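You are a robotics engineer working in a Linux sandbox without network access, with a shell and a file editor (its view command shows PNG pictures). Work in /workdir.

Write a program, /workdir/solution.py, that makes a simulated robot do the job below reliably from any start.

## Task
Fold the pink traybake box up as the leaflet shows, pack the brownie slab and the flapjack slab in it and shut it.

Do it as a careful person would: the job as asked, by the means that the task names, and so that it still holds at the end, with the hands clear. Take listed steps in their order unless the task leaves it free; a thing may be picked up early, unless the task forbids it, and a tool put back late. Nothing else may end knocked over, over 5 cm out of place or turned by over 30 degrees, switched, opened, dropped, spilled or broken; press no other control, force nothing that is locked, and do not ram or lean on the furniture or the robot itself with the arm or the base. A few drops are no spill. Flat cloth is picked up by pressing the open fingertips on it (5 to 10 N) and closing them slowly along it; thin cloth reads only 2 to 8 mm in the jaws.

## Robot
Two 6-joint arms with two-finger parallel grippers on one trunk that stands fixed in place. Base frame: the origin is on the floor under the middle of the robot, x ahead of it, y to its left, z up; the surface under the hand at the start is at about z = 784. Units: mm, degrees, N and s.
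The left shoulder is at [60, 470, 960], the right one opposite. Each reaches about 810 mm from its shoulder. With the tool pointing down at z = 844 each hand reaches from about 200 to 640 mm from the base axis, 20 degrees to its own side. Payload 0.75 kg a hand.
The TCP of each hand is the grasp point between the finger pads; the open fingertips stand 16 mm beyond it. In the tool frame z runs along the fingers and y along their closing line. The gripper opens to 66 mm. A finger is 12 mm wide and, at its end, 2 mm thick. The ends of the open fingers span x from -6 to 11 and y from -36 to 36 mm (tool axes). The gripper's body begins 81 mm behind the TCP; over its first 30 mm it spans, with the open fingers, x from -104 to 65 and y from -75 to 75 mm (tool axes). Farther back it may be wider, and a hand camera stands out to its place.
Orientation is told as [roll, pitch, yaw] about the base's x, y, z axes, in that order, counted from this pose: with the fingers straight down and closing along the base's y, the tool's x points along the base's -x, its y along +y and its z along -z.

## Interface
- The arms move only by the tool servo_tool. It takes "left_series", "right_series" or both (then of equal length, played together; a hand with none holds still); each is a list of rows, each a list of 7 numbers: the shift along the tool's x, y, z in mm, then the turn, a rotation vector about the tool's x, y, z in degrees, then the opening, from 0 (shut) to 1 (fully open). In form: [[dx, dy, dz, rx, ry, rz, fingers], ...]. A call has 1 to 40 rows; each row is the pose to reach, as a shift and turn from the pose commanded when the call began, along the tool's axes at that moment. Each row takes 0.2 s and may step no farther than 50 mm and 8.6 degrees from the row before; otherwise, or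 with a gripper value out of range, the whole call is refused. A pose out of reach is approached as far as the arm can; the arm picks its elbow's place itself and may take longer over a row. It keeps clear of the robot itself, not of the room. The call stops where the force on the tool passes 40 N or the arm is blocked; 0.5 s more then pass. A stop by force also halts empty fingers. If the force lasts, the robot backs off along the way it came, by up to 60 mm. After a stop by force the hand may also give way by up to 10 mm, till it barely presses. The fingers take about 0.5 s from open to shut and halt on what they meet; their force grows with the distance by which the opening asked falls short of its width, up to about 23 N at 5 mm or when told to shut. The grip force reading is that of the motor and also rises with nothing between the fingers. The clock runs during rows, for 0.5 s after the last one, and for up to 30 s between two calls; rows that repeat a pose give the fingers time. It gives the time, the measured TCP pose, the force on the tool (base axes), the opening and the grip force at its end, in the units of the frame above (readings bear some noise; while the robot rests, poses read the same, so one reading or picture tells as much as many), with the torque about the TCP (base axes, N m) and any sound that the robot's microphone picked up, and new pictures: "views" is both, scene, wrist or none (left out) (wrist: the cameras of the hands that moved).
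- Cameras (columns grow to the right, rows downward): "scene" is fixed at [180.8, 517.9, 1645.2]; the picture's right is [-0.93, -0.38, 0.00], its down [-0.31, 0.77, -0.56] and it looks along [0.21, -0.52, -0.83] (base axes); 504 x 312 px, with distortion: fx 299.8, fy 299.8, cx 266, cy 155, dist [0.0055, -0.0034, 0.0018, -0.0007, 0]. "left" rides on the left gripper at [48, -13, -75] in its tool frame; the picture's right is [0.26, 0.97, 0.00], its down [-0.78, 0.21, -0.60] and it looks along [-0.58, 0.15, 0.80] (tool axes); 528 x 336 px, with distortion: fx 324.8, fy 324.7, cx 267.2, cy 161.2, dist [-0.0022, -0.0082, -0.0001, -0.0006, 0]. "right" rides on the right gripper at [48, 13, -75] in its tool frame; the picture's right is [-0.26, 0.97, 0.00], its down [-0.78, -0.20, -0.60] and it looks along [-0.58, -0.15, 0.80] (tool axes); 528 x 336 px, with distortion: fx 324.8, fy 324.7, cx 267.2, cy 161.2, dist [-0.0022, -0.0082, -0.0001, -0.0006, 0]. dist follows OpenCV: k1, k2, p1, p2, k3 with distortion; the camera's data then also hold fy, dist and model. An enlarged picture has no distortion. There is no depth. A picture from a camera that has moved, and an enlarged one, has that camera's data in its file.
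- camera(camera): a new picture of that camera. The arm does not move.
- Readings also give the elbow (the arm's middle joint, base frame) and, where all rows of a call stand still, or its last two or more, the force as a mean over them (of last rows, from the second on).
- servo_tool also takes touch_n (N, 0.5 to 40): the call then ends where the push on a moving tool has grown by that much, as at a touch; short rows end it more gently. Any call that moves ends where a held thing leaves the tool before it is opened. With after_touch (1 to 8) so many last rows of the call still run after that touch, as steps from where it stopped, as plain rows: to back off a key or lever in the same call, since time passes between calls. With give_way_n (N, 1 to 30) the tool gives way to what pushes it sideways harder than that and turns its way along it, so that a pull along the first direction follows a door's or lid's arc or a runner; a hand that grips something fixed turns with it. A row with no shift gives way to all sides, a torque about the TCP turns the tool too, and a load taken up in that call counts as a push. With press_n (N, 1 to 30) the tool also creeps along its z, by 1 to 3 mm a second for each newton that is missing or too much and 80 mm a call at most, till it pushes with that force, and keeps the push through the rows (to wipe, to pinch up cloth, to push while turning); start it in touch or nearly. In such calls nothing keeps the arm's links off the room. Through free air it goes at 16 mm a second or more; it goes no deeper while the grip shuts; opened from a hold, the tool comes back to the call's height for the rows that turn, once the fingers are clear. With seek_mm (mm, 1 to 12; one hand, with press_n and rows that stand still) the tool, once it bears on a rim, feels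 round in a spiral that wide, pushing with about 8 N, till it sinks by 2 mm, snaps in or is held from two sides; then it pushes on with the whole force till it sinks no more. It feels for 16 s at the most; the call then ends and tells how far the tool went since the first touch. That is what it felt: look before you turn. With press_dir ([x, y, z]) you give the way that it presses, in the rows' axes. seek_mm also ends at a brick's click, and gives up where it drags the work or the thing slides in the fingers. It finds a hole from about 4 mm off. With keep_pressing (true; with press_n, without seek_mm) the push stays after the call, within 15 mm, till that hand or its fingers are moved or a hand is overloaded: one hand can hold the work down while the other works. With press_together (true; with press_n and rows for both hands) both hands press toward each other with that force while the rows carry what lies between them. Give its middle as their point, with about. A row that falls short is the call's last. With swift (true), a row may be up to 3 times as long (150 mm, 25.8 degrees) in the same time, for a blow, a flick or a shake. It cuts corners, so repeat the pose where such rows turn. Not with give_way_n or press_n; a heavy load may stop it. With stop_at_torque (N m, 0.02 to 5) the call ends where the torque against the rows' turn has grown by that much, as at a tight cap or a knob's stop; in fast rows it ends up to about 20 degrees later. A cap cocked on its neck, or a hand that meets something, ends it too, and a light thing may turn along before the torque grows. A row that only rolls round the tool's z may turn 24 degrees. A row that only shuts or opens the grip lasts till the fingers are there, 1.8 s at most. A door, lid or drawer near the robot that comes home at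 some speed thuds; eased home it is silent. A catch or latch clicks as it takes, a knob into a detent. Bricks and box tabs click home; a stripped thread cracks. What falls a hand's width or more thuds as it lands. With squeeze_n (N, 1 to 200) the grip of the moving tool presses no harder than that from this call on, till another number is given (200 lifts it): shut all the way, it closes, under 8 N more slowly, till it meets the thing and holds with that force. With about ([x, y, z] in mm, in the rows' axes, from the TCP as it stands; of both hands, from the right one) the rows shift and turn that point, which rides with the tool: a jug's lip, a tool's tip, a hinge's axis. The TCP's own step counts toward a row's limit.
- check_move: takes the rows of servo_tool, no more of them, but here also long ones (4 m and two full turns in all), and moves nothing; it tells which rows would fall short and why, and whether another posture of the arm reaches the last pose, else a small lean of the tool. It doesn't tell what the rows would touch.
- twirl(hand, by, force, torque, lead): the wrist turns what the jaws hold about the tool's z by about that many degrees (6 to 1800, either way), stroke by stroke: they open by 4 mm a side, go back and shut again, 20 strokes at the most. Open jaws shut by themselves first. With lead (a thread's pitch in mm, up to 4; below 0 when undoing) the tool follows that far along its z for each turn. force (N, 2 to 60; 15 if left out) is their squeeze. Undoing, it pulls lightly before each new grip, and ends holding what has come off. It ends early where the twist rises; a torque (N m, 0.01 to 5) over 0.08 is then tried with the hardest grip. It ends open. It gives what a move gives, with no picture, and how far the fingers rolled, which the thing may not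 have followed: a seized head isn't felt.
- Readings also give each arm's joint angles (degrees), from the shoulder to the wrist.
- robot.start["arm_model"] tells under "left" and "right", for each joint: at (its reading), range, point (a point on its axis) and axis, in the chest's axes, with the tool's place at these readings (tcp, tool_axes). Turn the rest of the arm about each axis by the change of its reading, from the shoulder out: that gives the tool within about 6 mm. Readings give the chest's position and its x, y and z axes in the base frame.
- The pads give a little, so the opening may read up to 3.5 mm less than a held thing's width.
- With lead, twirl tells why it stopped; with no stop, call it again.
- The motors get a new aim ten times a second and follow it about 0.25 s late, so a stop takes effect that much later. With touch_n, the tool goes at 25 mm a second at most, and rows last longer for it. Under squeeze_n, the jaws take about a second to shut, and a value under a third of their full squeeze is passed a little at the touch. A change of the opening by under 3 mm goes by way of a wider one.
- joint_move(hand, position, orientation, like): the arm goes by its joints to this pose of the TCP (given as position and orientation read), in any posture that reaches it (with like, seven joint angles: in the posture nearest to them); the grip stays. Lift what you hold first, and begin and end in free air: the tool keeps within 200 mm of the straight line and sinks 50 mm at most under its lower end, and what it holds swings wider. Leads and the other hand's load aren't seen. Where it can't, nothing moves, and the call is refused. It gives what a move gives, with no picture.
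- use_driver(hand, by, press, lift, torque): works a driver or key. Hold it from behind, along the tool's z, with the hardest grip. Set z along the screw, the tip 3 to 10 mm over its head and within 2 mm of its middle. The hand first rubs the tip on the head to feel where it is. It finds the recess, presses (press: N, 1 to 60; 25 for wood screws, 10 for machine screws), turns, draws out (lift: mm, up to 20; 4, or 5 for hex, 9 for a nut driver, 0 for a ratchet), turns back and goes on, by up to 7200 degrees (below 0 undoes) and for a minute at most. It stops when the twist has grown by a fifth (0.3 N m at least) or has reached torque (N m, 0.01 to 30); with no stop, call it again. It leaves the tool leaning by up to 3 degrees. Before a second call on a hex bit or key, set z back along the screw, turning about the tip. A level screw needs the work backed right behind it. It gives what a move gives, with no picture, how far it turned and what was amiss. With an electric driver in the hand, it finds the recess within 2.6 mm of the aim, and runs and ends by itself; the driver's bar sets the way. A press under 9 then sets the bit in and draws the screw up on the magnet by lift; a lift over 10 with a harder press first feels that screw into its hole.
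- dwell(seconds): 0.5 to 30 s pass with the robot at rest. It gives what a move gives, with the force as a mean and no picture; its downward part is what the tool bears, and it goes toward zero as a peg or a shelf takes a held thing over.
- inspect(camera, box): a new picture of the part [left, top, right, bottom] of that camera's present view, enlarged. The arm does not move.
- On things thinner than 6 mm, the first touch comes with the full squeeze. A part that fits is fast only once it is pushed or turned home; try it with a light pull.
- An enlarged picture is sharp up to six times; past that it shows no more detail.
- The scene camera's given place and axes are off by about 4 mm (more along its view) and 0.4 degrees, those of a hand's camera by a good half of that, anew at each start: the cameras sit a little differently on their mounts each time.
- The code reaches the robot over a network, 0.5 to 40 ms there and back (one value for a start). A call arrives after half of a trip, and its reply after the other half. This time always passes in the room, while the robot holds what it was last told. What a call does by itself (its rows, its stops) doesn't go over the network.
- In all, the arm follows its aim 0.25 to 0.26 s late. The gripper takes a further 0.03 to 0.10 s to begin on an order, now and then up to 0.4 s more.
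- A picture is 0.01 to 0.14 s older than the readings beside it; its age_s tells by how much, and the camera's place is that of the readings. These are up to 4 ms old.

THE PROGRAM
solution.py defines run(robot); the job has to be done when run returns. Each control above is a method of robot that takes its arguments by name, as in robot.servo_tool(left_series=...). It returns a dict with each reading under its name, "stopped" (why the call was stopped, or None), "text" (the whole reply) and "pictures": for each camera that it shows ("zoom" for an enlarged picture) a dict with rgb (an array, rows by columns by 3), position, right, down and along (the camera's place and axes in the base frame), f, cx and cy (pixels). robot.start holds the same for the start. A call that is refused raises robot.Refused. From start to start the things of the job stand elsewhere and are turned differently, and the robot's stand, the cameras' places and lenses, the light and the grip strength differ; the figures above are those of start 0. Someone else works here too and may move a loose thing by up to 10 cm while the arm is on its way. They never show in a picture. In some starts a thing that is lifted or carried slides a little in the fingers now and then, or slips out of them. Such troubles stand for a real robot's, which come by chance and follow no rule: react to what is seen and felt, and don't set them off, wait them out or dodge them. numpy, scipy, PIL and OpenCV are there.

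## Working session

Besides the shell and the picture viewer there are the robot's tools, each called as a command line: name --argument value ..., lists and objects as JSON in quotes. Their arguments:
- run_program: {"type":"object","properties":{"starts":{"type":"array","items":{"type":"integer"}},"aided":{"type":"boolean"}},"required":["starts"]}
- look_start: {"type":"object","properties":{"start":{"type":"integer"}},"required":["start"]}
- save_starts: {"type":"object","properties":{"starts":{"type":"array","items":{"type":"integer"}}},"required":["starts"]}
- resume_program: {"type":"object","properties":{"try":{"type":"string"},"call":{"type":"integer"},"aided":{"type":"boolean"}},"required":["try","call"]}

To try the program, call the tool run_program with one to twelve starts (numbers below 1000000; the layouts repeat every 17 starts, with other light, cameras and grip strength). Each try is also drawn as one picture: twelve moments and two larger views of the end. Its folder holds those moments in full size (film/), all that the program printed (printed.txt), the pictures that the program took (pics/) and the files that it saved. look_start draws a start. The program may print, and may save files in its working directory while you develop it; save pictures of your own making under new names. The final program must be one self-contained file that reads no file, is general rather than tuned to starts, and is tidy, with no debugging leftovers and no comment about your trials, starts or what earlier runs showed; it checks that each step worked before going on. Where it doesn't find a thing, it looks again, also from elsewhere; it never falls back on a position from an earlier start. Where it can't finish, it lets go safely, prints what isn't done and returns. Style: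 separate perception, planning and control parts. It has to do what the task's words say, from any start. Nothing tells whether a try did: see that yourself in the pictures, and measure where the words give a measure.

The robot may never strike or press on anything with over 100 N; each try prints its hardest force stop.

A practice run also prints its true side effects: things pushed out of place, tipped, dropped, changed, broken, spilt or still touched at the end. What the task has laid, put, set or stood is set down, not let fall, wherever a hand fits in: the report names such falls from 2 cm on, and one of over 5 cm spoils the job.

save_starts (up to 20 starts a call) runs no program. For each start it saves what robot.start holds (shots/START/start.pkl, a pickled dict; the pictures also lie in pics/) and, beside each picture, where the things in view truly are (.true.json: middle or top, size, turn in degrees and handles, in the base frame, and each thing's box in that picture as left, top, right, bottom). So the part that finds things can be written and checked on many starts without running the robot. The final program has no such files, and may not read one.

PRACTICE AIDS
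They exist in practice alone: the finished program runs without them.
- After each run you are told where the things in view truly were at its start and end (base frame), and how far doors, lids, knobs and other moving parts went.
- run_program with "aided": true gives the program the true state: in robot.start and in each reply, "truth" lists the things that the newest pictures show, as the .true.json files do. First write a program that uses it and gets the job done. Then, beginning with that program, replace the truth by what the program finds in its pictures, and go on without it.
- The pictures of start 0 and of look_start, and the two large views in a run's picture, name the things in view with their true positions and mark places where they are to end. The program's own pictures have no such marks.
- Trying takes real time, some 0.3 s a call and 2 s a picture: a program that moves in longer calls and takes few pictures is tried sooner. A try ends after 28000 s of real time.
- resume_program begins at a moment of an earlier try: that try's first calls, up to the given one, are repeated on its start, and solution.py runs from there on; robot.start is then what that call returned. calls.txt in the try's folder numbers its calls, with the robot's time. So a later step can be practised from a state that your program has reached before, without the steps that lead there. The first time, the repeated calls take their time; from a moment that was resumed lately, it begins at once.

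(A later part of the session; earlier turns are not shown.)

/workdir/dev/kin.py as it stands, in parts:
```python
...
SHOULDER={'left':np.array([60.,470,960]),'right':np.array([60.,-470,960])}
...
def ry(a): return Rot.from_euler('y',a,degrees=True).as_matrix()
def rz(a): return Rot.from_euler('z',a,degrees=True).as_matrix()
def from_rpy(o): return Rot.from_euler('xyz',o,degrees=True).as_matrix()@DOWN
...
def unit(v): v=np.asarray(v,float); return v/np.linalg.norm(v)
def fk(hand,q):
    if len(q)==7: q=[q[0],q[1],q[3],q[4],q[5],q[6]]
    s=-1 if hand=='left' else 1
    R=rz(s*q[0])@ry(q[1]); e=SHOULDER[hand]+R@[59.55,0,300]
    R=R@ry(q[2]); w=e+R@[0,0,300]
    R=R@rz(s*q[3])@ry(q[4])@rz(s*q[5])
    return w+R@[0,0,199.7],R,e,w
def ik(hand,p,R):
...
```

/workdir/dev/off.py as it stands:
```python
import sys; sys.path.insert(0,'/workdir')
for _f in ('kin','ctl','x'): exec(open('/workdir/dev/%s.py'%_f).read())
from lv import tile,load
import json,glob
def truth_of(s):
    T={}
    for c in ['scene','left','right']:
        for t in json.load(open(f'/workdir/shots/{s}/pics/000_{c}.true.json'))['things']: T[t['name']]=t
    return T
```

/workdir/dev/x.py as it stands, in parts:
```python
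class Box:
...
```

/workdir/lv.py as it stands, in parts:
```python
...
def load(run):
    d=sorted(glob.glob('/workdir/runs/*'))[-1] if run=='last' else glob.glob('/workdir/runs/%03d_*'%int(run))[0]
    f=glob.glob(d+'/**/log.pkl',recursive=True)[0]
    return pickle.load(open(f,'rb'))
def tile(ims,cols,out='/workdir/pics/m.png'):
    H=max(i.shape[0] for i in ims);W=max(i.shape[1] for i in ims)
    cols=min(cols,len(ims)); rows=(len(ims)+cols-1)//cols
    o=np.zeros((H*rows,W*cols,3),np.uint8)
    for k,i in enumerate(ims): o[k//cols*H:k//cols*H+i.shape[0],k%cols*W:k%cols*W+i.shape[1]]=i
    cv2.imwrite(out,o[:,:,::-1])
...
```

run_program --starts '[10,28,15]' --aided true

```text
start 10: the program ran to its end; ended at 479 s after 134 calls; force stops 0; side effects: none; picture: runs/006_start10/film.png
truly, at the start (base frame, mm): pink traybake box middle [381.0, -2.0, 785.0], turned 2.0 degrees; brownie slab middle [262.0, -198.0, 793.0], turned 76.0 degrees; pink traybake box inside top [381.0, -1.0, 787.0], turned 2.0 degrees; flapjack slab middle [554.0, -204.0, 793.0], turned -17.0 degrees; pink traybake box back wall middle [377.0, 104.0, 785.0], turned to -0.0 degrees (shut 90.0, open 0.0); pink traybake box left back ear middle [266.0, 96.0, 785.0], turned to 0.0 degrees (shut 90.0, open 0.0); pink traybake box left side middle [270.0, -7.0, 785.0], turned to 0.0 degrees (shut 90.0, open 0.0); pink traybake box lid middle [373.0, 205.0, 785.0], turned to 0.0 degrees (shut 90.0, open 0.0); pink traybake box right back ear middle [488.0, 104.0, 785.0], turned to 0.0 degrees (shut 90.0, open 0.0); pink traybake box right side middle [492.0, 2.0, 785.0], turned to -0.0 degrees (shut 90.0, open 0.0); pink traybake box left lid wing middle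 [274.0, 204.0, 785.0], turned to 0.0 degrees (shut 90.0, open 0.0); pink traybake box front wall middle [385.0, -109.0, 785.0], turned to 0.0 degrees (shut 90.0, open 0.0); pink traybake box left front ear middle [274.0, -109.0, 785.0], turned to -0.0 degrees (shut 90.0, open 0.0); pink traybake box right lid wing middle [472.0, 212.0, 785.0], turned to 0.0 degrees (shut 90.0, open 0.0); pink traybake box wall top middle [386.0, -141.0, 785.0], turned to -0.0 degrees (shut 90.0, open 0.0); pink traybake box inner wall middle [388.0, -174.0, 785.0], turned to 0.0 degrees (shut 90.0, open 0.0)
truly, at the end (base frame, mm): pink traybake box middle [381.0, -2.0, 785.0], turned 2.0 degrees; brownie slab middle [262.0, -198.0, 793.0], turned 76.0 degrees; pink traybake box inside top [381.0, -1.0, 787.0], turned 2.0 degrees; flapjack slab middle [554.0, -204.0, 793.0], turned -17.0 degrees; bundled apron middle [368.0, 702.0, 844.0], turned -82.0 degrees; bundled apron middle [370.0, 715.0, 806.0], turned -90.0 degrees; pink traybake box lid flap middle [369.0, 301.0, 785.0], turned to 0.0 degrees (shut 90.0, open 0.0); pink traybake box lid middle [373.0, 205.0, 785.0], turned to 0.0 degrees (shut 90.0, open 0.0); pink traybake box left lid wing middle [274.0, 204.0, 785.0], turned to 0.0 degrees (shut 90.0, open 0.0)
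truly, parts that move: pink traybake box back wall turns from 90 (shut) to 0 (open) degrees: -0 at the start, -0 to -0 on the way, -0 at the end; pink traybake box left back ear turns from 90 (shut) to 0 (open) degrees: 0 at the start, 0 to 0 on the way, 0 at the end; pink traybake box left side turns from 90 (shut) to 0 (open) degrees: 0 at the start, 0 to 0 on the way, 0 at the end; pink traybake box lid turns from 90 (shut) to 0 (open) degrees: 0 at the start, 0 to 0 on the way, 0 at the end; pink traybake box right back ear turns from 90 (shut) to 0 (open) degrees: 0 at the start, 0 to 0 on the way, 0 at the end; pink traybake box right side turns from 90 (shut) to 0 (open) degrees: -0 at the start, -0 to -0 on the way, -0 at the end; pink traybake box left lid wing turns from 90 (shut) to 0 (open) degrees: 0 at the start, 0 to 0 on the way, 0 at the end; pink traybake box front wall turns from 90 (shut) to 0 (open) degrees: 0 at the start, 0 to 0 on the way, 0 at the end

start 28: the program ran to its end; ended at 418 s after 130 calls; force stops 0; side effects: none; picture: runs/006_start28/film.png
truly, at the start (base frame, mm): pink traybake box middle [455.0, 19.0, 785.0], turned -4.0 degrees; brownie slab middle [311.0, -239.0, 793.0], turned 87.0 degrees; pink traybake box inside top [455.0, 21.0, 787.0], turned -4.0 degrees; flapjack slab middle [487.0, -265.0, 793.0], turned -16.0 degrees; pink traybake box left side middle [344.0, 28.0, 785.0], turned to -0.0 degrees (shut 90.0, open 0.0); pink traybake box left back ear middle [352.0, 130.0, 785.0], turned to 0.0 degrees (shut 90.0, open 0.0); pink traybake box left front ear middle [336.0, -75.0, 785.0], turned to -0.0 degrees (shut 90.0, open 0.0); pink traybake box back wall middle [463.0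, 125.0, 785.0], turned to -0.0 degrees (shut 90.0, open 0.0); pink traybake box front wall middle [447.0, -87.0, 785.0], turned to -0.0 degrees (shut 90.0, open 0.0); pink traybake box left lid wing middle [372.0, 237.0, 785.0], turned to 0.0 degrees (shut 90.0, open 0.0); pink traybake box wall top middle [444.0, -120.0, 785.0], turned to -0.0 degrees (shut 90.0, open 0.0); pink traybake box lid middle [471.0, 226.0, 785.0], turned to 0.0 degrees (shut 90.0, open 0.0); pink traybake box right side middle [566.0, 10.0, 785.0], turned to -0.0 degrees (shut 90.0, open 0.0); pink traybake box inner wall middle [442.0, -152.0, 785.0], turned to 0.0 degrees (shut 90.0, open 0.0); pink traybake box right back ear middle [574.0, 113.0, 785.0], turned to 0.0 degrees (shut 90.0, open 0.0); pink traybake box right front ear middle [558.0, -92.0, 785.0], turned to -0.0 degrees (shut 90.0, open 0.0)
truly, at the end (base frame, mm): pink traybake box middle [455.0, 19.0, 785.0], turned -4.0 degrees; brownie slab middle [311.0, -239.0, 793.0], turned 87.0 degrees; pink traybake box inside top [455.0, 21.0, 787.0], turned -4.0 degrees; flapjack slab middle [487.0, -265.0, 793.0], turned -16.0 degrees; bundled apron middle [368.0, 652.0, 844.0], turned -82.0 degrees; bundled apron middle [370.0, 665.0, 806.0], turned -90.0 degrees; pink traybake box lid flap middle [479.0, 322.0, 785.0], turned to 0.0 degrees (shut 90.0, open 0.0); pink traybake box left lid wing middle [372.0, 237.0, 785.0], turned to 0.0 degrees (shut 90.0, open 0.0); pink traybake box lid middle [471.0, 226.0, 785.0], turned to 0.0 degrees (shut 90.0, open 0.0)
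truly, parts that move: pink traybake box left side turns from 90 (shut) to 0 (open) degrees: -0 at the start, -0 to -0 on the way, -0 at the end; pink traybake box left back ear turns from 90 (shut) to 0 (open) degrees: 0 at the start, 0 to 0 on the way, 0 at the end; pink traybake box left front ear turns from 90 (shut) to 0 (open) degrees: -0 at the start, -0 to -0 on the way, -0 at the end; pink traybake box back wall turns from 90 (shut) to 0 (open) degrees: -0 at the start, -0 to -0 on the way, -0 at the end; pink traybake box front wall turns from 90 (shut) to 0 (open) degrees: -0 at the start, -0 to -0 on the way, -0 at the end; pink traybake box left lid wing turns from 90 (shut) to 0 (open) degrees: 0 at the start, 0 to 0 on the way, 0 at the end; pink traybake box wall top turns from 90 (shut) to 0 (open) degrees: -0 at the start, -0 to -0 on the way, -0 at the end; pink traybake box lid turns from 90 (shut) to 0 (open) degrees: 0 at the start, 0 to 0 on the way, 0 at the end

start 15: the program ran to its end; ended at 406 s after 130 calls; force stops 0; side effects: none; picture: runs/006_start15/film.png
truly, at the start (base frame, mm): pink traybake box middle [439.0, 98.0, 785.0], turned -8.0 degrees; brownie slab middle [360.0, -165.0, 793.0], turned 13.0 degrees; pink traybake box inside top [439.0, 100.0, 787.0], turned -8.0 degrees; flapjack slab middle [609.0, -148.0, 793.0], turned -152.0 degrees; pink traybake box inner wall middle [415.0, -72.0, 785.0], turned to -0.0 degrees (shut 90.0, open 0.0); pink traybake box wall top middle [420.0, -40.0, 785.0], turned to -0.0 degrees (shut 90.0, open 0.0); pink traybake box left side middle [329.0, 113.0, 785.0], turned to -0.0 degrees (shut 90.0, open 0.0); pink traybake box left back ear middle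 [343.0, 215.0, 785.0], turned to 0.0 degrees (shut 90.0, open 0.0); pink traybake box front wall middle [424.0, -7.0, 785.0], turned to -0.0 degrees (shut 90.0, open 0.0); pink traybake box left front ear middle [315.0, 11.0, 785.0], turned to -0.0 degrees (shut 90.0, open 0.0); pink traybake box back wall middle [453.0, 203.0, 785.0], turned to -0.0 degrees (shut 90.0, open 0.0); pink traybake box right front ear middle [535.0, -19.0, 785.0], turned to -0.0 degrees (shut 90.0, open 0.0); pink traybake box left lid wing middle [369.0, 320.0, 785.0], turned to 0.0 degrees (shut 90.0, open 0.0); pink traybake box lid middle [467.0, 303.0, 785.0], turned to 0.0 degrees (shut 90.0, open 0.0); pink traybake box right side middle [549.0, 83.0, 785.0], turned to -0.0 degrees (shut 90.0, open 0.0); pink traybake box right back ear middle [563.0, 184.0, 785.0], turned to 0.0 degrees (shut 90.0, open 0.0)
truly, at the end (base frame, mm): pink traybake box middle [439.0, 98.0, 785.0], turned -8.0 degrees; brownie slab middle [360.0, -165.0, 793.0], turned 13.0 degrees; pink traybake box inside top [439.0, 100.0, 787.0], turned -8.0 degrees; flapjack slab middle [609.0, -148.0, 793.0], turned -152.0 degrees; bundled apron middle [418.0, 752.0, 844.0], turned -82.0 degrees; bundled apron middle [420.0, 765.0, 806.0], turned -90.0 degrees; pink traybake box lid flap middle [480.0, 399.0, 785.0], turned to 0.0 degrees (shut 90.0, open 0.0); pink traybake box left lid wing middle [369.0, 320.0, 785.0], turned to 0.0 degrees (shut 90.0, open 0.0); pink traybake box lid middle [467.0, 303.0, 785.0], turned to 0.0 degrees (shut 90.0, open 0.0); pink traybake box left back ear middle [343.0, 215.0, 785.0], turned to 0.0 degrees (shut 90.0, open 0.0); pink traybake box right lid wing middle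 [566.0, 293.0, 785.0], turned to 0.0 degrees (shut 90.0, open 0.0)
truly, parts that move: pink traybake box inner wall turns from 90 (shut) to 0 (open) degrees: -0 at the start, -0 to -0 on the way, -0 at the end; pink traybake box wall top turns from 90 (shut) to 0 (open) degrees: -0 at the start, -0 to -0 on the way, -0 at the end; pink traybake box left side turns from 90 (shut) to 0 (open) degrees: -0 at the start, -0 to -0 on the way, -0 at the end; pink traybake box left back ear turns from 90 (shut) to 0 (open) degrees: 0 at the start, 0 to 0 on the way, 0 at the end; pink traybake box front wall turns from 90 (shut) to 0 (open) degrees: -0 at the start, -0 to -0 on the way, -0 at the end; pink traybake box left front ear turns from 90 (shut) to 0 (open) degrees: -0 at the start, -0 to -0 on the way, -0 at the end; pink traybake box back wall turns from 90 (shut) to 0 (open) degrees: -0 at the start, -0 to -0 on the way, -0 at the end; pink traybake box right front ear turns from 90 (shut) to 0 (open) degrees: -0 at the start, -0 to -0 on the way, -0 at the end
```

```bash
cd /workdir && sed -i "s|else glob.glob('/workdir/runs/%03d_\*'%int(run))\[0\]|else glob.glob('/workdir/runs/%03d_start%s'%(int(str(run).split('_')[0]),(str(run).split('_')+['*'])[1]))[0]|" lv.py && cat >> dev/kin.py <<'EOF'
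def chain(hand,q):
    s=-1 if hand=='left' else 1
    S=SHOULDER[hand]; R0=rz(s*q[0]); R1=R0@ry(q[1]); e=S+R1@[59.55,0,300]; R2=R1@ry(q[2]); w=e+R2@[0,0,300]
    R3=R2@rz(s*q[3]); R4=R3@ry(q[4]); R=R4@rz(s*q[5])
    return np.array([S,S,e,w,w,w]),np.array([[0,0,s],R0[:,1],R0[:,1],s*R2[:,2],R3[:,1],s*R[:,2]]),R
def q6(r,h): return np.delete(np.array(r[h+'_joint angles']),2)
def gravreg(h,q):
    P,A,R=chain(h,q); dn=np.array([0,0,-1.])
    V=np.array([(P[2]-P[1])/300,(P[3]-P[2])/300,R[:,2],R[:,0]])
    G=A@np.cross(V,dn).T; G[2:,0]=0; G[3:,1]=0
    return G
EOF
cat > /tmp/t.py <<'EOF'
exec(open('/workdir/dev/off.py').read())
np.set_printoptions(precision=2)
for run in ('6_10','6_28','6_15'):
  L=load(run)
  for h in ('left','right'):
    X=[];Y=[];SG=[];prev=None;D=[]
    for e in L:
        if e['tag']=='cal' and h in e['r']['pictures']:
            qc=ik(h,*e['cmd'][h][:2]); qm=ik(h,e['read'][h+'_position'],from_rpy(e['read'][h+'_orientation']))
            D.append(qm-q6(e['read'],h))
            if prev is not None: X.append(gravreg(h,qm)); Y.append(qm-qc); SG.append(qc-prev)
            prev=qc
    X=np.array(X);Y=np.array(Y);SG=np.array(SG)
    print(run,h,'ik-read',np.abs(D).max(0))
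    for j in range(6):
        m=np.abs(SG[:,j])>4
        A=np.column_stack([X[m,j],np.sign(SG[m,j])]); c=np.linalg.lstsq(A,Y[m,j],rcond=1e-6)[0]
        print('  ',j,c,'rms %.2f'%np.std(Y[m,j]-A@c))
EOF
python3 /tmp/t.py
```

```text
6_10 left ik-read [0.09 0.11 0.12 0.14 0.14 0.17]
   0 [ 0.   0.   0.   0.  -0.1] rms 0.08
   1 [ 1.1   0.25  0.28  0.03 -0.82] rms 0.18
   2 [ 0.    0.63 -0.07 -0.03 -0.51] rms 0.24
   3 [ 0.    0.    0.62 -0.13 -0.18] rms 0.20
   4 [ 0.    0.    0.78 -0.06 -0.22] rms 0.18
   5 [ 0.    0.    0.   -0.19 -0.26] rms 0.23
6_10 right ik-read [0.06 0.1  0.15 0.21 0.15 0.25]
   0 [ 0.    0.    0.    0.   -0.15] rms 0.11
   1 [ 0.97  0.47  0.06  0.04 -0.85] rms 0.13
   2 [ 0.    0.49  0.07  0.06 -0.38] rms 0.28
   3 [ 0.    0.    0.62 -0.02 -0.16] rms 0.21
   4 [ 0.    0.    0.08 -0.01 -0.19] rms 0.21
   5 [ 0.    0.   -0.   -0.19 -0.21] rms 0.26
6_28 left ik-read [0.08 0.11 0.18 0.22 0.18 0.25]
   0 [ 0.    0.    0.    0.   -0.11] rms 0.10
   1 [ 0.99  0.5   0.16  0.18 -0.84] rms 0.17
   2 [ 0.    0.45  0.05 -0.19 -0.48] rms 0.20
   3 [ 0.   -0.    0.48 -0.02 -0.19] rms 0.16
   4 [ 0.    0.    0.02  0.14 -0.22] rms 0.18
   5 [ 0.    0.   -0.   -0.12 -0.22] rms 0.18
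6_28 right ik-read [0.07 0.17 0.2  0.15 0.17 0.23]
   0 [ 0.    0.    0.    0.   -0.09] rms 0.11
   1 [ 0.89  0.51  0.07  0.02 -0.82] rms 0.11
   2 [ 0.    0.46  0.09  0.07 -0.39] rms 0.23
   3 [ 0.    0.    0.43 -0.14 -0.29] rms 0.19
   4 [ 0.   -0.    0.26 -0.05 -0.22] rms 0.18
   5 [ 0.    0.    0.   -0.06 -0.21] rms 0.30
6_15 left ik-read [0.1  0.07 0.19 0.28 0.16 0.29]
   0 [ 0.    0.    0.    0.   -0.16] rms 0.10
   1 [ 1.3   0.21  0.32 -0.19 -0.73] rms 0.20
   2 [ 0.    0.53 -0.05  0.24 -0.31] rms 0.26
   3 [ 0.   -0.    0.38  0.01 -0.16] rms 0.18
   4 [ 0.    0.    0.48 -0.16 -0.11] rms 0.20
   5 [ 0.    0.    0.   -0.09 -0.27] rms 0.20
6_15 right ik-read [0.07 0.12 0.19 0.25 0.16 0.27]
   0 [ 0.    0.    0.    0.   -0.07] rms 0.07
   1 [ 1.2   0.59 -0.5   0.34 -0.89] rms 0.22
   2 [ 0.    0.09  0.66 -0.4  -0.42] rms 0.38
   3 [ 0.   -0.    0.29 -0.08 -0.2 ] rms 0.35
   4 [ 0.   -0.    0.34 -0.04 -0.16] rms 0.22
   5 [ 0.   -0.    0.   -0.27 -0.4 ] rms 0.41
```

```bash
cd /workdir && cat > dev/vis.py <<'EOF'
from scipy.optimize import least_squares
from scipy import ndimage
CARD=2.8
HALF=[(60.5,328.3),(72.2,278.7),(77.7,278.7),(77.7,270.7),(128.3,251),(128.3,197.8),(117.3,174.7),(104.7,157.6),(91.5,146.7),(77.7,141.9),(77.7,135.6),(81.4,135.6),None,
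      (84.5,132.3),(129,132.3),(138.8,112.3),(138.8,73.4),(140.7,73.4),(140.7,-73.4),(138.8,-73.4),(138.8,-112.3),(129,-132.3),(84.5,-132.3),None,
      (83.1,-135.6),(78.7,-135.6),(78.7,-142.5),(75.6,-198.1),(62,-198.1),(60,-201.1),(29,-201.1),(27,-198.1)]
def outline(step=4.):
    ring=HALF+[None if p is None else (-p[0],p[1]) for p in HALF[::-1]]+HALF[:1]
    for s in (1,-1):
        x0,x1=sorted((s*26.5,s*63.3)); ring+=[None,(x0,-66.7),(x0,-71.5),(x1,-71.5),(x1,-66.7),(x0,-66.7)]
    P=[];N=[];T=[]
    for a,b in zip(ring,ring[1:]):
        if a is None or b is None: continue
        a=np.array(a);b=np.array(b);l=np.linalg.norm(b-a)
        if l<8: continue
        t=(b-a)/l
        for s in np.linspace(2.5,l-2.5,max(2,int(l/step))): P.append([*(a+t*s),CARD]);N.append([-t[1],t[0],0]);T.append([*t,0])
    return np.array(P),np.array(N),np.array(T)
class Cam:
    def __init__(s,pic):
        s.rgb=pic['rgb']; s.p=np.array(pic['position'],float)
        u,_,vt=np.linalg.svd(np.column_stack([pic['right'],pic['down'],pic['along']])); s.R=u@vt
        s.f=np.array([pic['f'],pic.get('fy',pic['f'])]); s.c=np.array([pic['cx'],pic['cy']]); s.k=np.array(pic.get('dist',np.zeros(5)))
        s.H,s.W=s.rgb.shape[:2]
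    def proj(s,P,p=None,R=None):
        d=(np.asarray(P)-(s.p if p is None else p))@(s.R if R is None else R); z=np.maximum(d[...,2],1.)
        x=np.clip(d[...,0]/z,-1.6,1.6);y=np.clip(d[...,1]/z,-1.6,1.6);r=x*x+y*y;k=s.k;m=1+r*(k[0]+r*(k[1]+r*k[4]))
        return np.stack([x*m+2*k[2]*x*y+k[3]*(r+2*x*x),y*m+k[2]*(r+2*y*y)+2*k[3]*x*y],-1)*s.f+s.c
    def inside(s,u,m=2): return (u[...,0]>m)&(u[...,0]<s.W-1-m)&(u[...,1]>m)&(u[...,1]<s.H-1-m)
def sample(im,u): return ndimage.map_coordinates(im,[u[...,1],u[...,0]],order=1,mode='nearest')
def features(c):
    im=cv2.GaussianBlur(c.rgb.astype('float32'),(0,0),0.8); S=im.sum(2)+1
    a=(im[...,0]-im[...,1])/S; bl=(im[...,2]-im[...,1])/S
    pk=(a>0.06)&(bl>-0.04)&(S>150)
    lum=np.median(S[pk]) if pk.sum()>200 else 450
    wh=(S>lum)&(a<0.05)
    k=np.median(im[...,0][wh]/im[...,1][wh]) if wh.sum()>200 else 1.03
    red=im[...,0]-k*im[...,1]; red/=np.median(red[pk]) if pk.sum()>200 else 50
    dark=cv2.morphologyEx((S<0.6*lum).astype('uint8'),cv2.MORPH_OPEN,np.ones((7,7)))
    c.pink=red*(bl>-0.07); c.dark=cv2.dilate(dark,np.ones((7,7))).astype('float32')
def match(c,P,N,T,W):
    u=c.proj(P); t=c.proj(P+T)-u; t/=np.linalg.norm(t,axis=1,keepdims=True)+1e-9
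    n=np.column_stack([-t[:,1],t[:,0]]); n*=np.sign(np.sum(n*(c.proj(P+N)-u),1))[:,None]
    ds=np.arange(-W-2,W+2.01,0.5); U=u[:,None]+ds[None,:,None]*n[:,None]
    f=sample(c.pink,U); bad=(sample(c.dark,U)>0)|~c.inside(U,3)
    gr=(f[:,:-6]+f[:,1:-5]-f[:,5:-1]-f[:,6:])/2; d=ds[3:-3]
    i=np.argmax((gr*~bad[:,3:-3]*(1-0.3*(d/W)**2))[:,1:-1],1)+1; r=np.arange(len(u))
    g0,g1,g2=gr[r,i-1],gr[r,i],gr[r,i+1]
    good=(g1>0.35)&(g1>=g0)&(g1>=g2)&~bad[r,i+3]&((P-c.p)@c.R[:,2]>20)
    off=d[i]+0.25*(g0-g2)/np.minimum(g0-2*g1+g2,-1e-6)
    return good,u+off[:,None]*n,n,c.inside(u,3)&(sample(c.dark,u)==0)
def fit_cam(c,P,N,T,pivot,Ws=(30,20,12,6,3,3)):
    p0,R0=c.p.copy(),c.R.copy(); x=np.zeros(6)
    def pose(x): r=Rot.from_rotvec(np.radians(x[3:])).as_matrix(); return pivot+r@(p0-pivot)+x[:3],r@R0
    for W in Ws:
        good,v,n,vis=match(c,P,N,T,W)
        def res(x): return np.r_[np.sum((c.proj(P[good],*pose(x))-v[good])*n[good],1),x[:3]/10,x[3:]/4]
        o=least_squares(res,x,loss='cauchy',f_scale=W/5); x=o.x; c.p,c.R=pose(x)
    r=o.fun[:-6]
    return dict(x=x,n=int((np.abs(r)<1).sum()),vis=int(vis.sum()),rms=np.sqrt(np.mean(np.minimum(r*r,4))),info=o.jac.T@o.jac,P=P[good],v=v[good],nn=n[good])
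EOF
sed -i "s/('kin','ctl','x')/('kin','ctl','x','vis')/" dev/off.py
cat >> dev/off.py <<'EOF'
def exact_box(T):
    G={'box':(0,0),'left front ear':(-111,-102.7),'right front ear':(111,-102.7),'left back ear':(-111,102.6),'right back ear':(111,102.6),'inner wall':(0,-171.8),'wall top':(0,-139.1),'front wall':(0,-106.2),'left side':(-111.1,0),'right side':(111.1,0),'left lid wing':(-99.4,210.7),'right lid wing':(99.4,210.7),'back wall':(0,106.2),'lid':(0,207.3),'lid flap':(0,303.5)}
    T={n.replace('pink traybake box ','').replace('pink traybake ',''):t for n,t in T.items()}
    a=np.array([complex(*G[n]) for n in G if n in T]); b=np.array([complex(*T[n]['centre'][:2]) for n in G if n in T])
    r=np.sum((b-b.mean())*np.conj(a-a.mean())); r/=abs(r); c=b.mean()-r*a.mean()
    return Box([c.real,c.imag],np.degrees(np.angle(r)))
EOF
cat > /tmp/t.py <<'EOF'
exec(open('/workdir/dev/off.py').read())
out={};ims=[]
for run in ('6_10','6_28','6_15'):
  L=load(run); b=exact_box(truth_of(int(run[2:])%17))
  P,N,T=outline(); P=P@b.R.T+b.c;N=N@b.R.T;T=T@b.R.T
  for h in ('left','right'):
    for e in L:
        if e['tag']=='cal' and h in e['r']['pictures']:
            c=Cam(e['r']['pictures'][h]); features(c); p=np.array(e['read'][h+'_position']);R=from_rpy(e['read'][h+'_orientation'])
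            mount=(R.T@(c.p-p),R.T@c.R)
            f=fit_cam(c,P,N,T,p)
            q=ik(h,p,R)
            if run=='6_10' and len(out.get((run,h),[]))<8: print(h,q,f['x'],f['n'],f['vis'],'%.2f'%f['rms'],mount[0])
            c.pink=c.dark=None
            out.setdefault((run,h),[]).append(dict(f,q=q,p=p,R=R,c=c,mount=mount,qc=ik(h,*e['cmd'][h][:2])))
            im=c.rgb.copy()
            for u in c.proj(P): cv2.circle(im,tuple(np.round(u).astype(int)),1,(0,0,255),-1)
            ims.append(cv2.resize(im,None,fx=.7,fy=.7,interpolation=cv2.INTER_AREA))
    print(run,h,np.round([d['n']/max(1,d['vis'])*100 for d in out[run,h]]).astype(int))
pickle.dump(out,open('/tmp/cal.pkl','wb'))
tile(ims[::13],4)
EOF
time python3 /tmp/t.py
```

```text
left [45.4 37.2 74.8 56.3 70.7 14.1] [ 0.7 -4.7  1.2  0.4  1.3  3.1] 131 145 0.22 [ 47.  -12.1 -76. ]
left [ 60.2  32.7  73.  -10.5  66.1 156.9] [-5.1 -5.8 -2.2 -2.5  0.3  2.5] 108 121 0.26 [ 46.7 -13.5 -74.8]
left [ 45.8  -7.6 121.4  20.3  58.5 -22.8] [-1.2 -8.   1.6 -1.2  0.2  3.5] 173 249 0.31 [ 48.3 -11.7 -75.5]
left [ 44.6  12.3 122.1  77.3  28.8 -15.9] [ 2.1 -1.8 -4.6 -0.1  0.3  3.8] 100 122 0.31 [ 46.9 -11.8 -75.7]
left [  80.8   22.4   94.1  -60.9   52.4 -153.8] [-7.4 -2.7 -8.2 -2.6  1.4  0.7] 160 193 0.34 [ 46.7 -13.  -74.9]
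left [ 53.1  48.   38.9  -7.7  94.6 -78.8] [-3.2 -5.3 -3.5 -2.  -0.2  2.1] 118 136 0.15 [ 48.8 -12.6 -74.9]
left [  9.  -15.8 140.6  61.1  31.8 144. ] [ 1.5 -0.1  1.5 -1.3  0.4  3.6] 233 284 0.31 [ 48.2 -13.5 -75.4]
left [  74.9   49.    51.2  -61.1  111.7 -111.4] [-2.9 -1.5 -7.1 -2.7 -0.4 -0.1] 178 201 0.32 [ 48.  -13.1 -74. ]
6_10 left [90 89 69 82 83 87 82 89 84 87 82 83 73 71 82 89 84 68 87 79 88 73 72 89 78 81]
right [ 67.8  33.9  61.1 -17.4 108.3 -26.2] [-0.5  6.1  0.6 -1.6 -3.3  2.2] 121 138 0.17 [ 46.6  12.9 -75.1]
right [  80.9   43.3   66.9  -46.9   66.5 -163.1] [-3.5  6.7  5.2 -1.4 -4.4  3.4] 124 149 0.28 [ 48.3  11.8 -74.7]
right [54.7 18.3 85.9 21.1 53.7 73.4] [-1.3  4.3 -4.2 -2.  -4.3  2.4] 135 150 0.29 [ 47.8  12.8 -74.3]
right [ 39.3  49.   52.2  28.3  57.2 161.3] [-1.3 -0.4 -9.2 -2.8 -3.   2.1] 38 43 0.42 [ 47.7  12.4 -74.1]
right [ 46.3   5.3 115.5  50.3  53.9 -26.4] [-6.1  0.4 -7.2 -2.2 -3.4  3.1] 257 273 0.25 [ 47.3  12.6 -74.1]
right [ 32.2  34.1  77.7  19.8  80.2 -82.2] [-2.6 -0.8 -2.8 -2.9 -2.1  3.2] 162 184 0.28 [ 47.1  12.2 -74.2]
right [48.5 38.1 63.7 36.3 85.7 40.7] [ -0.7   3.5 -10.2  -2.3  -3.3   2. ] 105 118 0.20 [ 47.3  13.2 -74.1]
right [ 80.1  34.2  80.  -30.1  97.3  11.9] [ 0.9  8.9  1.  -0.8 -3.   3.4] 151 156 0.14 [ 46.8  13.2 -75.1]
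6_10 right [88 83 90 88 94 88 89 97 92 89 87 93 91 84 93 91 92 85 89 80 95 97 88 88 81 91]
6_28 left [82 34 90 83 91 88 66 78 80 83 86 78 84 88 85 86 87 68 82 74 77 75 83 76 74 86]
6_28 right [ 91  90  83  95  90  90  96  86  91  90  90  94  90  89  92  90  84 100  92  84  91  96  83  90  94  94]
6_15 left [ 87  92  91  90  91 100  86  94  81  87  94  88  81  85  88  82  77  82  80  91  97  86  90  88  89  98]
6_15 right [92 77 90 91 93 90 92 82 78 90 53 22 95 85 87 76 92 40 77 16 93 79 91 94 84 83]
real	0m10.131s
user	0m9.492s
sys	0m0.768s
```

View /workdir/pics/m.png

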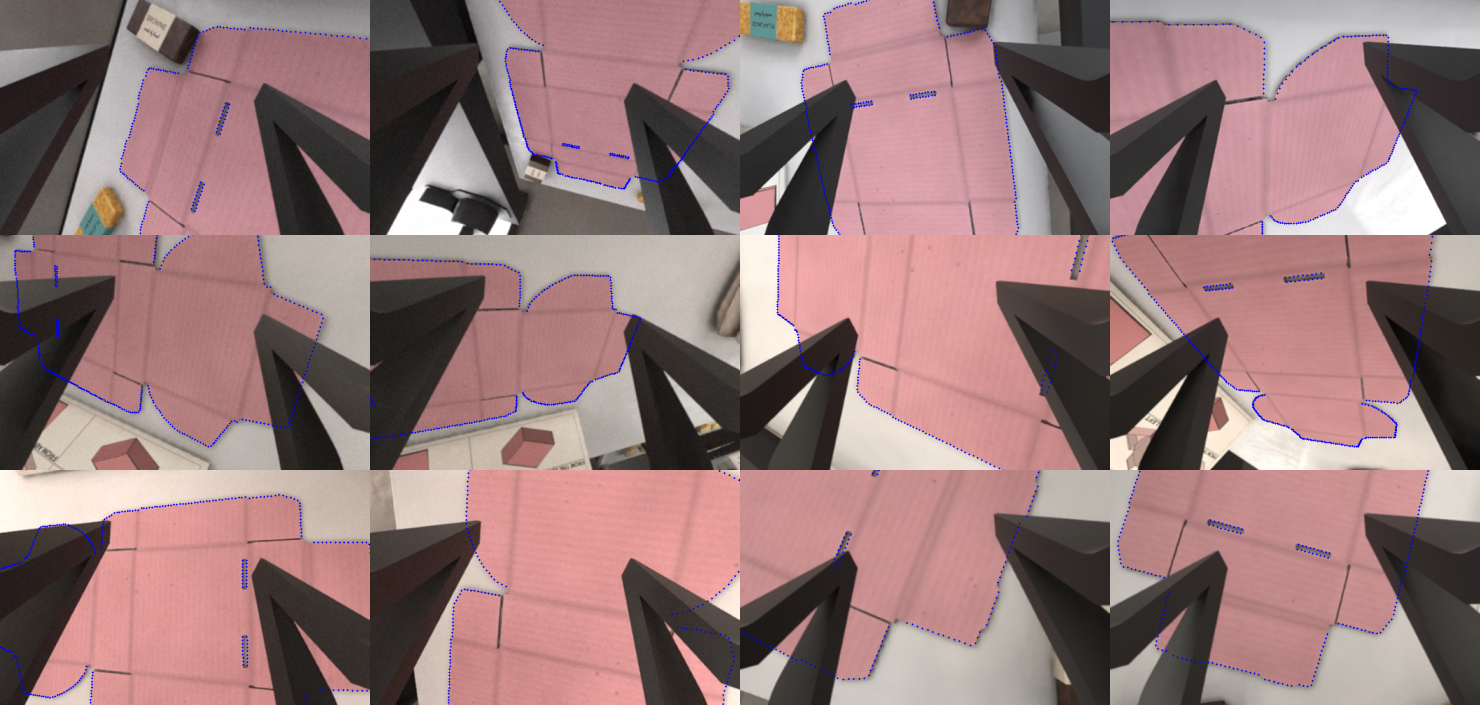

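```bash
cd /workdir && cat > /tmp/t2.py <<'EOF'
exec(open('/workdir/dev/off.py').read())
D=pickle.load(open('/tmp/cal.pkl','rb'))
np.set_printoptions(precision=2)
def rv(x): return Rot.from_rotvec(np.radians(x)).as_matrix()
M={}
for h in ('left','right'):
    ms=[d['mount'] for k in D if k[1]==h for d in D[k]]
    M[h]=(np.mean([m[0] for m in ms],0),Rot.from_matrix([m[1] for m in ms]).mean().as_matrix())
    print(h,M[h][0],np.std([m[0] for m in ms],0),np.round(M[h][1].T,4).tolist(),np.degrees(np.std([Rot.from_matrix(m[1]@M[h][1].T).as_rotvec() for m in ms],0)))
groups=dict(off=6,mt=3,mr=3,bt=3,br=2,flex=4,dirn=6,gs=4,ln=2)
def model(h,d,v):
    q=d['q']+v['off']
    G=gravreg(h,d['q']); tau=G@[1,.5,.15,0]; tau[3:5]=G[3:5,2]
    q[1:5]+=v['flex']*tau[1:5]+v['gs']*np.tanh(tau[1:5]*10)
    q+=v['dirn']*d['sg']
    p,R,e,w=fk(h,q); p=p+v['ln'][0]*unit(e-SHOULDER[h])+v['ln'][1]*unit(w-e)
    B=rv([*v['br'],0]); p=SHOULDER[h]+B@(p-SHOULDER[h])+v['bt']; R=B@R
    return p+R@(v['mt']+rv(v['mr'])@M[h][0]),R@rv(v['mr'])@M[h][1]
def fit(k,use,verbose=False):
    h=k[1]; ds=D[k]
    for i,d in enumerate(ds): d['sg']=np.sign(d['qc']-ds[i-1]['qc'])
    ds=[d for d in ds[1:] if d['n']>0.7*d['vis'] and d['n']>90]
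    def unpack(x):
        v={g:np.zeros(n) for g,n in groups.items()};i=0
        for g in use: v[g]=x[i:i+groups[g]]; i+=groups[g]
        return v
    def errs(x):
        v=unpack(x);o=[]
        for d in ds:
            p,R=model(h,d,v); c=d['c']; t=M[h][1].T@-M[h][0]
            o.append(np.r_[c.p+c.R@t-p-R@t,np.degrees(Rot.from_matrix(c.R@R.T).as_rotvec())])
        return np.array(o)
    o=least_squares(lambda x:np.r_[(errs(x)*[1,1,1,4,4,4]).ravel(),x*.1],np.zeros(sum(groups[g] for g in use)),loss='soft_l1')
    E=errs(o.x)
    print(k,len(ds),'rms',np.sqrt((E**2).mean(0)),{g:unpack(o.x)[g].round(1).tolist() for g in use} if verbose else '')
    return E,ds
if __name__=='__main__':
  for use,vb in ((['off','mt','mr'],0),(['off','mt','mr','flex'],1),(['off','mt','mr','bt','br','flex'],1),(list(groups),1)):
    print(use)
    for k in D: fit(k,use,vb)
EOF
python3 /tmp/t2.py
```

```text
left [ 47.88 -12.69 -75.13] [0.89 0.81 0.51] [[0.2559, 0.9667, -0.0002], [-0.7758, 0.2052, -0.5966], [-0.5767, 0.1528, 0.8025]] [0.06 0.06 0.07]
right [ 47.48  12.64 -74.51] [0.65 0.62 0.4 ] [[-0.256, 0.9667, 0.0002], [-0.7758, -0.2054, -0.5966], [-0.5767, -0.1529, 0.8025]] [0.05 0.05 0.07]
['off', 'mt', 'mr']
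('6_10', 'left') 17 rms [1.28 1.33 1.76 0.19 0.47 0.18] 
('6_10', 'right') 20 rms [1.45 1.31 1.63 0.43 0.45 0.25] 
('6_28', 'left') 16 rms [1.39 1.33 1.27 0.19 0.29 0.16] 
('6_28', 'right') 21 rms [1.06 1.25 2.17 0.33 0.39 0.26] 
('6_15', 'left') 13 rms [0.48 0.93 0.97 0.24 0.13 0.13] 
('6_15', 'right') 18 rms [0.54 1.85 1.05 0.29 0.27 0.24] 
['off', 'mt', 'mr', 'flex']
('6_10', 'left') 17 rms [1.15 1.23 1.45 0.27 0.45 0.15] {'off': [0.2, -0.9, 0.2, 1.2, -1.9, 1.3], 'mt': [-1.3, -0.0, 2.2], 'mr': [0.0, 0.0, -1.3], 'flex': [0.5, 1.2, 0.1, -0.5]}
('6_10', 'right') 20 rms [1.52 1.23 1.52 0.4  0.44 0.26] {'off': [1.5, 0.6, -1.2, -4.0, -0.6, -0.2], 'mt': [-1.8, 3.2, -1.7], 'mr': [-0.2, -0.1, -0.2], 'flex': [-0.1, 2.1, -0.1, -0.8]}
('6_28', 'left') 16 rms [1.13 1.3  0.98 0.23 0.3  0.16] {'off': [0.0, 0.8, -1.0, -0.9, 2.3, -1.5], 'mt': [-1.7, 0.9, 0.5], 'mr': [0.2, -0.0, 1.5], 'flex': [-0.3, -0.2, -0.2, 0.4]}
('6_28', 'right') 21 rms [1.05 1.25 2.11 0.33 0.39 0.27] {'off': [1.0, 0.8, -1.1, -2.7, 0.2, -0.4], 'mt': [0.5, 2.4, -1.2], 'mr': [0.1, -0.0, -0.4], 'flex': [0.0, 1.0, -0.1, -0.3]}
('6_15', 'left') 13 rms [0.51 0.84 0.71 0.26 0.16 0.12] {'off': [0.4, 0.6, -0.8, -1.0, 0.6, -1.3], 'mt': [2.1, 0.3, 2.6], 'mr': [-0.1, 0.0, 1.3], 'flex': [-0.3, 0.6, 0.1, -0.1]}
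('6_15', 'right') 18 rms [0.52 1.86 0.85 0.32 0.25 0.22] {'off': [-1.5, -1.3, 0.8, 5.4, -1.1, 0.3], 'mt': [0.8, 2.6, -3.2], 'mr': [-0.4, -0.3, 0.3], 'flex': [0.3, 0.0, 0.3, -0.1]}
['off', 'mt', 'mr', 'bt', 'br', 'flex']
('6_10', 'left') 17 rms [0.9  0.9  1.07 0.15 0.29 0.11] {'off': [-0.2, 0.6, -1.3, 1.2, -1.7, 1.1], 'mt': [-1.4, 1.2, 3.1], 'mr': [0.1, 0.0, -1.1], 'bt': [-5.8, 1.2, 0.8], 'br': [-0.3, -0.3], 'flex': [-0.0, 2.3, -0.0, -0.2]}
('6_10', 'right') 20 rms [1.07 0.95 0.57 0.22 0.26 0.13] {'off': [1.2, 1.1, -0.4, -3.6, -0.8, -0.4], 'mt': [-1.2, 2.7, -1.2], 'mr': [-0.4, 0.0, -0.4], 'bt': [-1.3, 2.7, 1.0], 'br': [0.2, -1.0], 'flex': [-0.1, 1.3, 0.2, -0.2]}
('6_28', 'left') 16 rms [0.91 1.27 0.95 0.18 0.22 0.15] {'off': [0.4, -0.1, -0.5, -0.9, 2.2, -1.4], 'mt': [-1.1, 0.1, 0.6], 'mr': [0.2, -0.2, 1.4], 'bt': [5.2, -0.9, -0.3], 'br': [0.2, 0.1], 'flex': [-0.1, 0.5, 0.0, 0.2]}
('6_28', 'right') 21 rms [0.74 0.7  0.87 0.18 0.2  0.13] {'off': [0.9, 1.0, -0.5, -2.2, 0.0, -0.4], 'mt': [0.5, 1.7, -0.1], 'mr': [-0.1, -0.0, -0.4], 'bt': [0.2, 1.8, 0.8], 'br': [-0.2, -1.0], 'flex': [0.0, 0.7, 0.2, 0.0]}
('6_15', 'left') 13 rms [0.57 0.85 0.6  0.15 0.14 0.1 ] {'off': [0.3, 0.7, -0.2, -0.9, 0.6, -1.4], 'mt': [2.1, 0.7, 2.8], 'mr': [-0.1, 0.0, 1.4], 'bt': [1.1, -1.9, -0.1], 'br': [-0.3, -0.7], 'flex': [-0.0, 0.3, 0.3, 0.1]}
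('6_15', 'right') 18 rms [0.39 0.99 0.65 0.19 0.14 0.16] {'off': [-1.9, 0.2, -0.6, 5.4, -0.8, 0.1], 'mt': [0.3, 2.0, -2.5], 'mr': [-0.3, -0.4, 0.1], 'bt': [-6.2, -3.1, 0.5], 'br': [0.2, 0.0], 'flex': [-0.1, 0.0, -0.1, -0.0]}
['off', 'mt', 'mr', 'bt', 'br', 'flex', 'dirn', 'gs', 'ln']
('6_10', 'left') 17 rms [0.91 0.74 0.9  0.15 0.31 0.11] {'off': [-0.2, 0.1, -0.7, 1.2, -1.7, 1.1], 'mt': [-0.8, 1.0, 1.4], 'mr': [0.1, 0.0, -1.1], 'bt': [-4.9, -0.1, 1.4], 'br': [-0.2, -0.2], 'flex': [0.0, 2.3, -0.1, 0.1], 'dirn': [-0.0, 0.1, 0.1, -0.0, 0.0, 0.0], 'gs': [0.5, -0.7, -0.1, -0.1], 'ln': [-2.6, -0.7]}
('6_10', 'right') 20 rms [1.12 0.72 0.53 0.21 0.25 0.13] {'off': [1.2, 0.5, -0.2, -3.6, -0.8, -0.4], 'mt': [-0.4, 3.0, -2.9], 'mr': [-0.4, 0.0, -0.4], 'bt': [-0.1, 5.2, 1.5], 'br': [0.2, -1.0], 'flex': [0.0, 0.9, 0.3, 0.2], 'dirn': [0.0, 0.0, 0.0, -0.1, -0.0, 0.0], 'gs': [0.5, -0.0, -0.1, -0.1], 'ln': [-2.9, -0.9]}
('6_28', 'left') 16 rms [0.59 0.59 0.81 0.18 0.22 0.17] {'off': [0.3, 0.0, -0.0, -0.9, 2.2, -1.4], 'mt': [0.2, 0.0, -2.5], 'mr': [0.2, -0.2, 1.4], 'bt': [8.4, -4.9, -0.4], 'br': [0.3, 0.2], 'flex': [-0.1, -1.2, -0.3, 0.3], 'dirn': [-0.0, -0.0, -0.1, -0.0, 0.0, 0.0], 'gs': [0.0, -0.0, 0.1, 0.0], 'ln': [-3.7, -3.9]}
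('6_28', 'right') 21 rms [0.71 0.5  0.76 0.17 0.23 0.12] {'off': [0.8, 0.4, -0.3, -2.2, 0.0, -0.4], 'mt': [0.9, 1.8, -1.6], 'mr': [-0.1, -0.0, -0.4], 'bt': [1.1, 3.2, 1.2], 'br': [-0.3, -0.9], 'flex': [-0.0, 0.6, -0.1, -0.1], 'dirn': [-0.0, 0.0, 0.0, -0.1, -0.0, -0.0], 'gs': [0.4, -0.2, -0.0, 0.0], 'ln': [-1.9, -0.2]}
('6_15', 'left') 13 rms [0.47 0.51 0.56 0.13 0.12 0.11] {'off': [0.2, 1.8, 0.0, -0.9, 0.6, -1.4], 'mt': [2.4, 0.8, 1.9], 'mr': [-0.1, 0.1, 1.4], 'bt': [2.4, -3.9, 0.8], 'br': [-0.3, -0.6], 'flex': [0.2, -0.4, 0.4, 0.6], 'dirn': [0.1, 0.0, 0.0, -0.0, -0.0, -0.0], 'gs': [-1.4, 0.1, -0.0, -0.2], 'ln': [-2.7, -0.9]}
('6_15', 'right') 18 rms [0.39 0.88 0.63 0.2  0.12 0.17] {'off': [-1.9, 0.0, -0.2, 5.4, -0.8, 0.1], 'mt': [0.8, 2.2, -3.5], 'mr': [-0.3, -0.3, 0.1], 'bt': [-4.9, -0.9, 0.1], 'br': [0.2, 0.0], 'flex': [0.1, -0.1, -0.3, -0.1], 'dirn': [0.0, -0.0, -0.0, 0.0, -0.0, -0.0], 'gs': [0.0, -0.2, 0.1, 0.0], 'ln': [-1.2, -1.1]}
```

```bash
cd /workdir && cat > /tmp/t3.py <<'EOF'
exec(open('/workdir/dev/off.py').read())
D=pickle.load(open('/tmp/cal.pkl','rb'))
MT={('6_10','left'):[-1.2,1.1,2.5],('6_10','right'):[-1,2.8,-1.7],('6_28','left'):[-.8,.1,0],('6_28','right'):[.6,1.7,-.6],('6_15','left'):[2.2,.7,2.5],('6_15','right'):[.5,2.1,-2.9]}
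ims=[]
for k,ds in D.items():
    im=np.median([d['c'].rgb for d in ds],0).astype('uint8'); c=ds[0]['c']; s=-1 if k[1]=='left' else 1
    p=np.array([47.7,12.65*s,-74.8])+MT[k]; R=ds[0]['mount'][1]
    for sd in (-1,1):
        u0=c.proj(np.array([2.5,33*sd,12]),p,R).astype(int)
        crop=cv2.resize(im[u0[1]-32:u0[1]+32,u0[0]-32:u0[0]+32],None,fx=4,fy=4,interpolation=cv2.INTER_CUBIC)
        crop=(255*(crop/255)**.6).astype('uint8')
        for x in (-4,4):
            for y in (33,34.5):
                u=(c.proj(np.array([x,y*sd,16.]),p,R)-u0+32.5)*4; cv2.circle(crop,tuple(u.astype(int)),2,(255,0,0) if x>0 else (0,0,255),-1)
        ims.append(crop)
tile(ims,4)
EOF
python3 /tmp/t3.py
```

```text
(no output)
```

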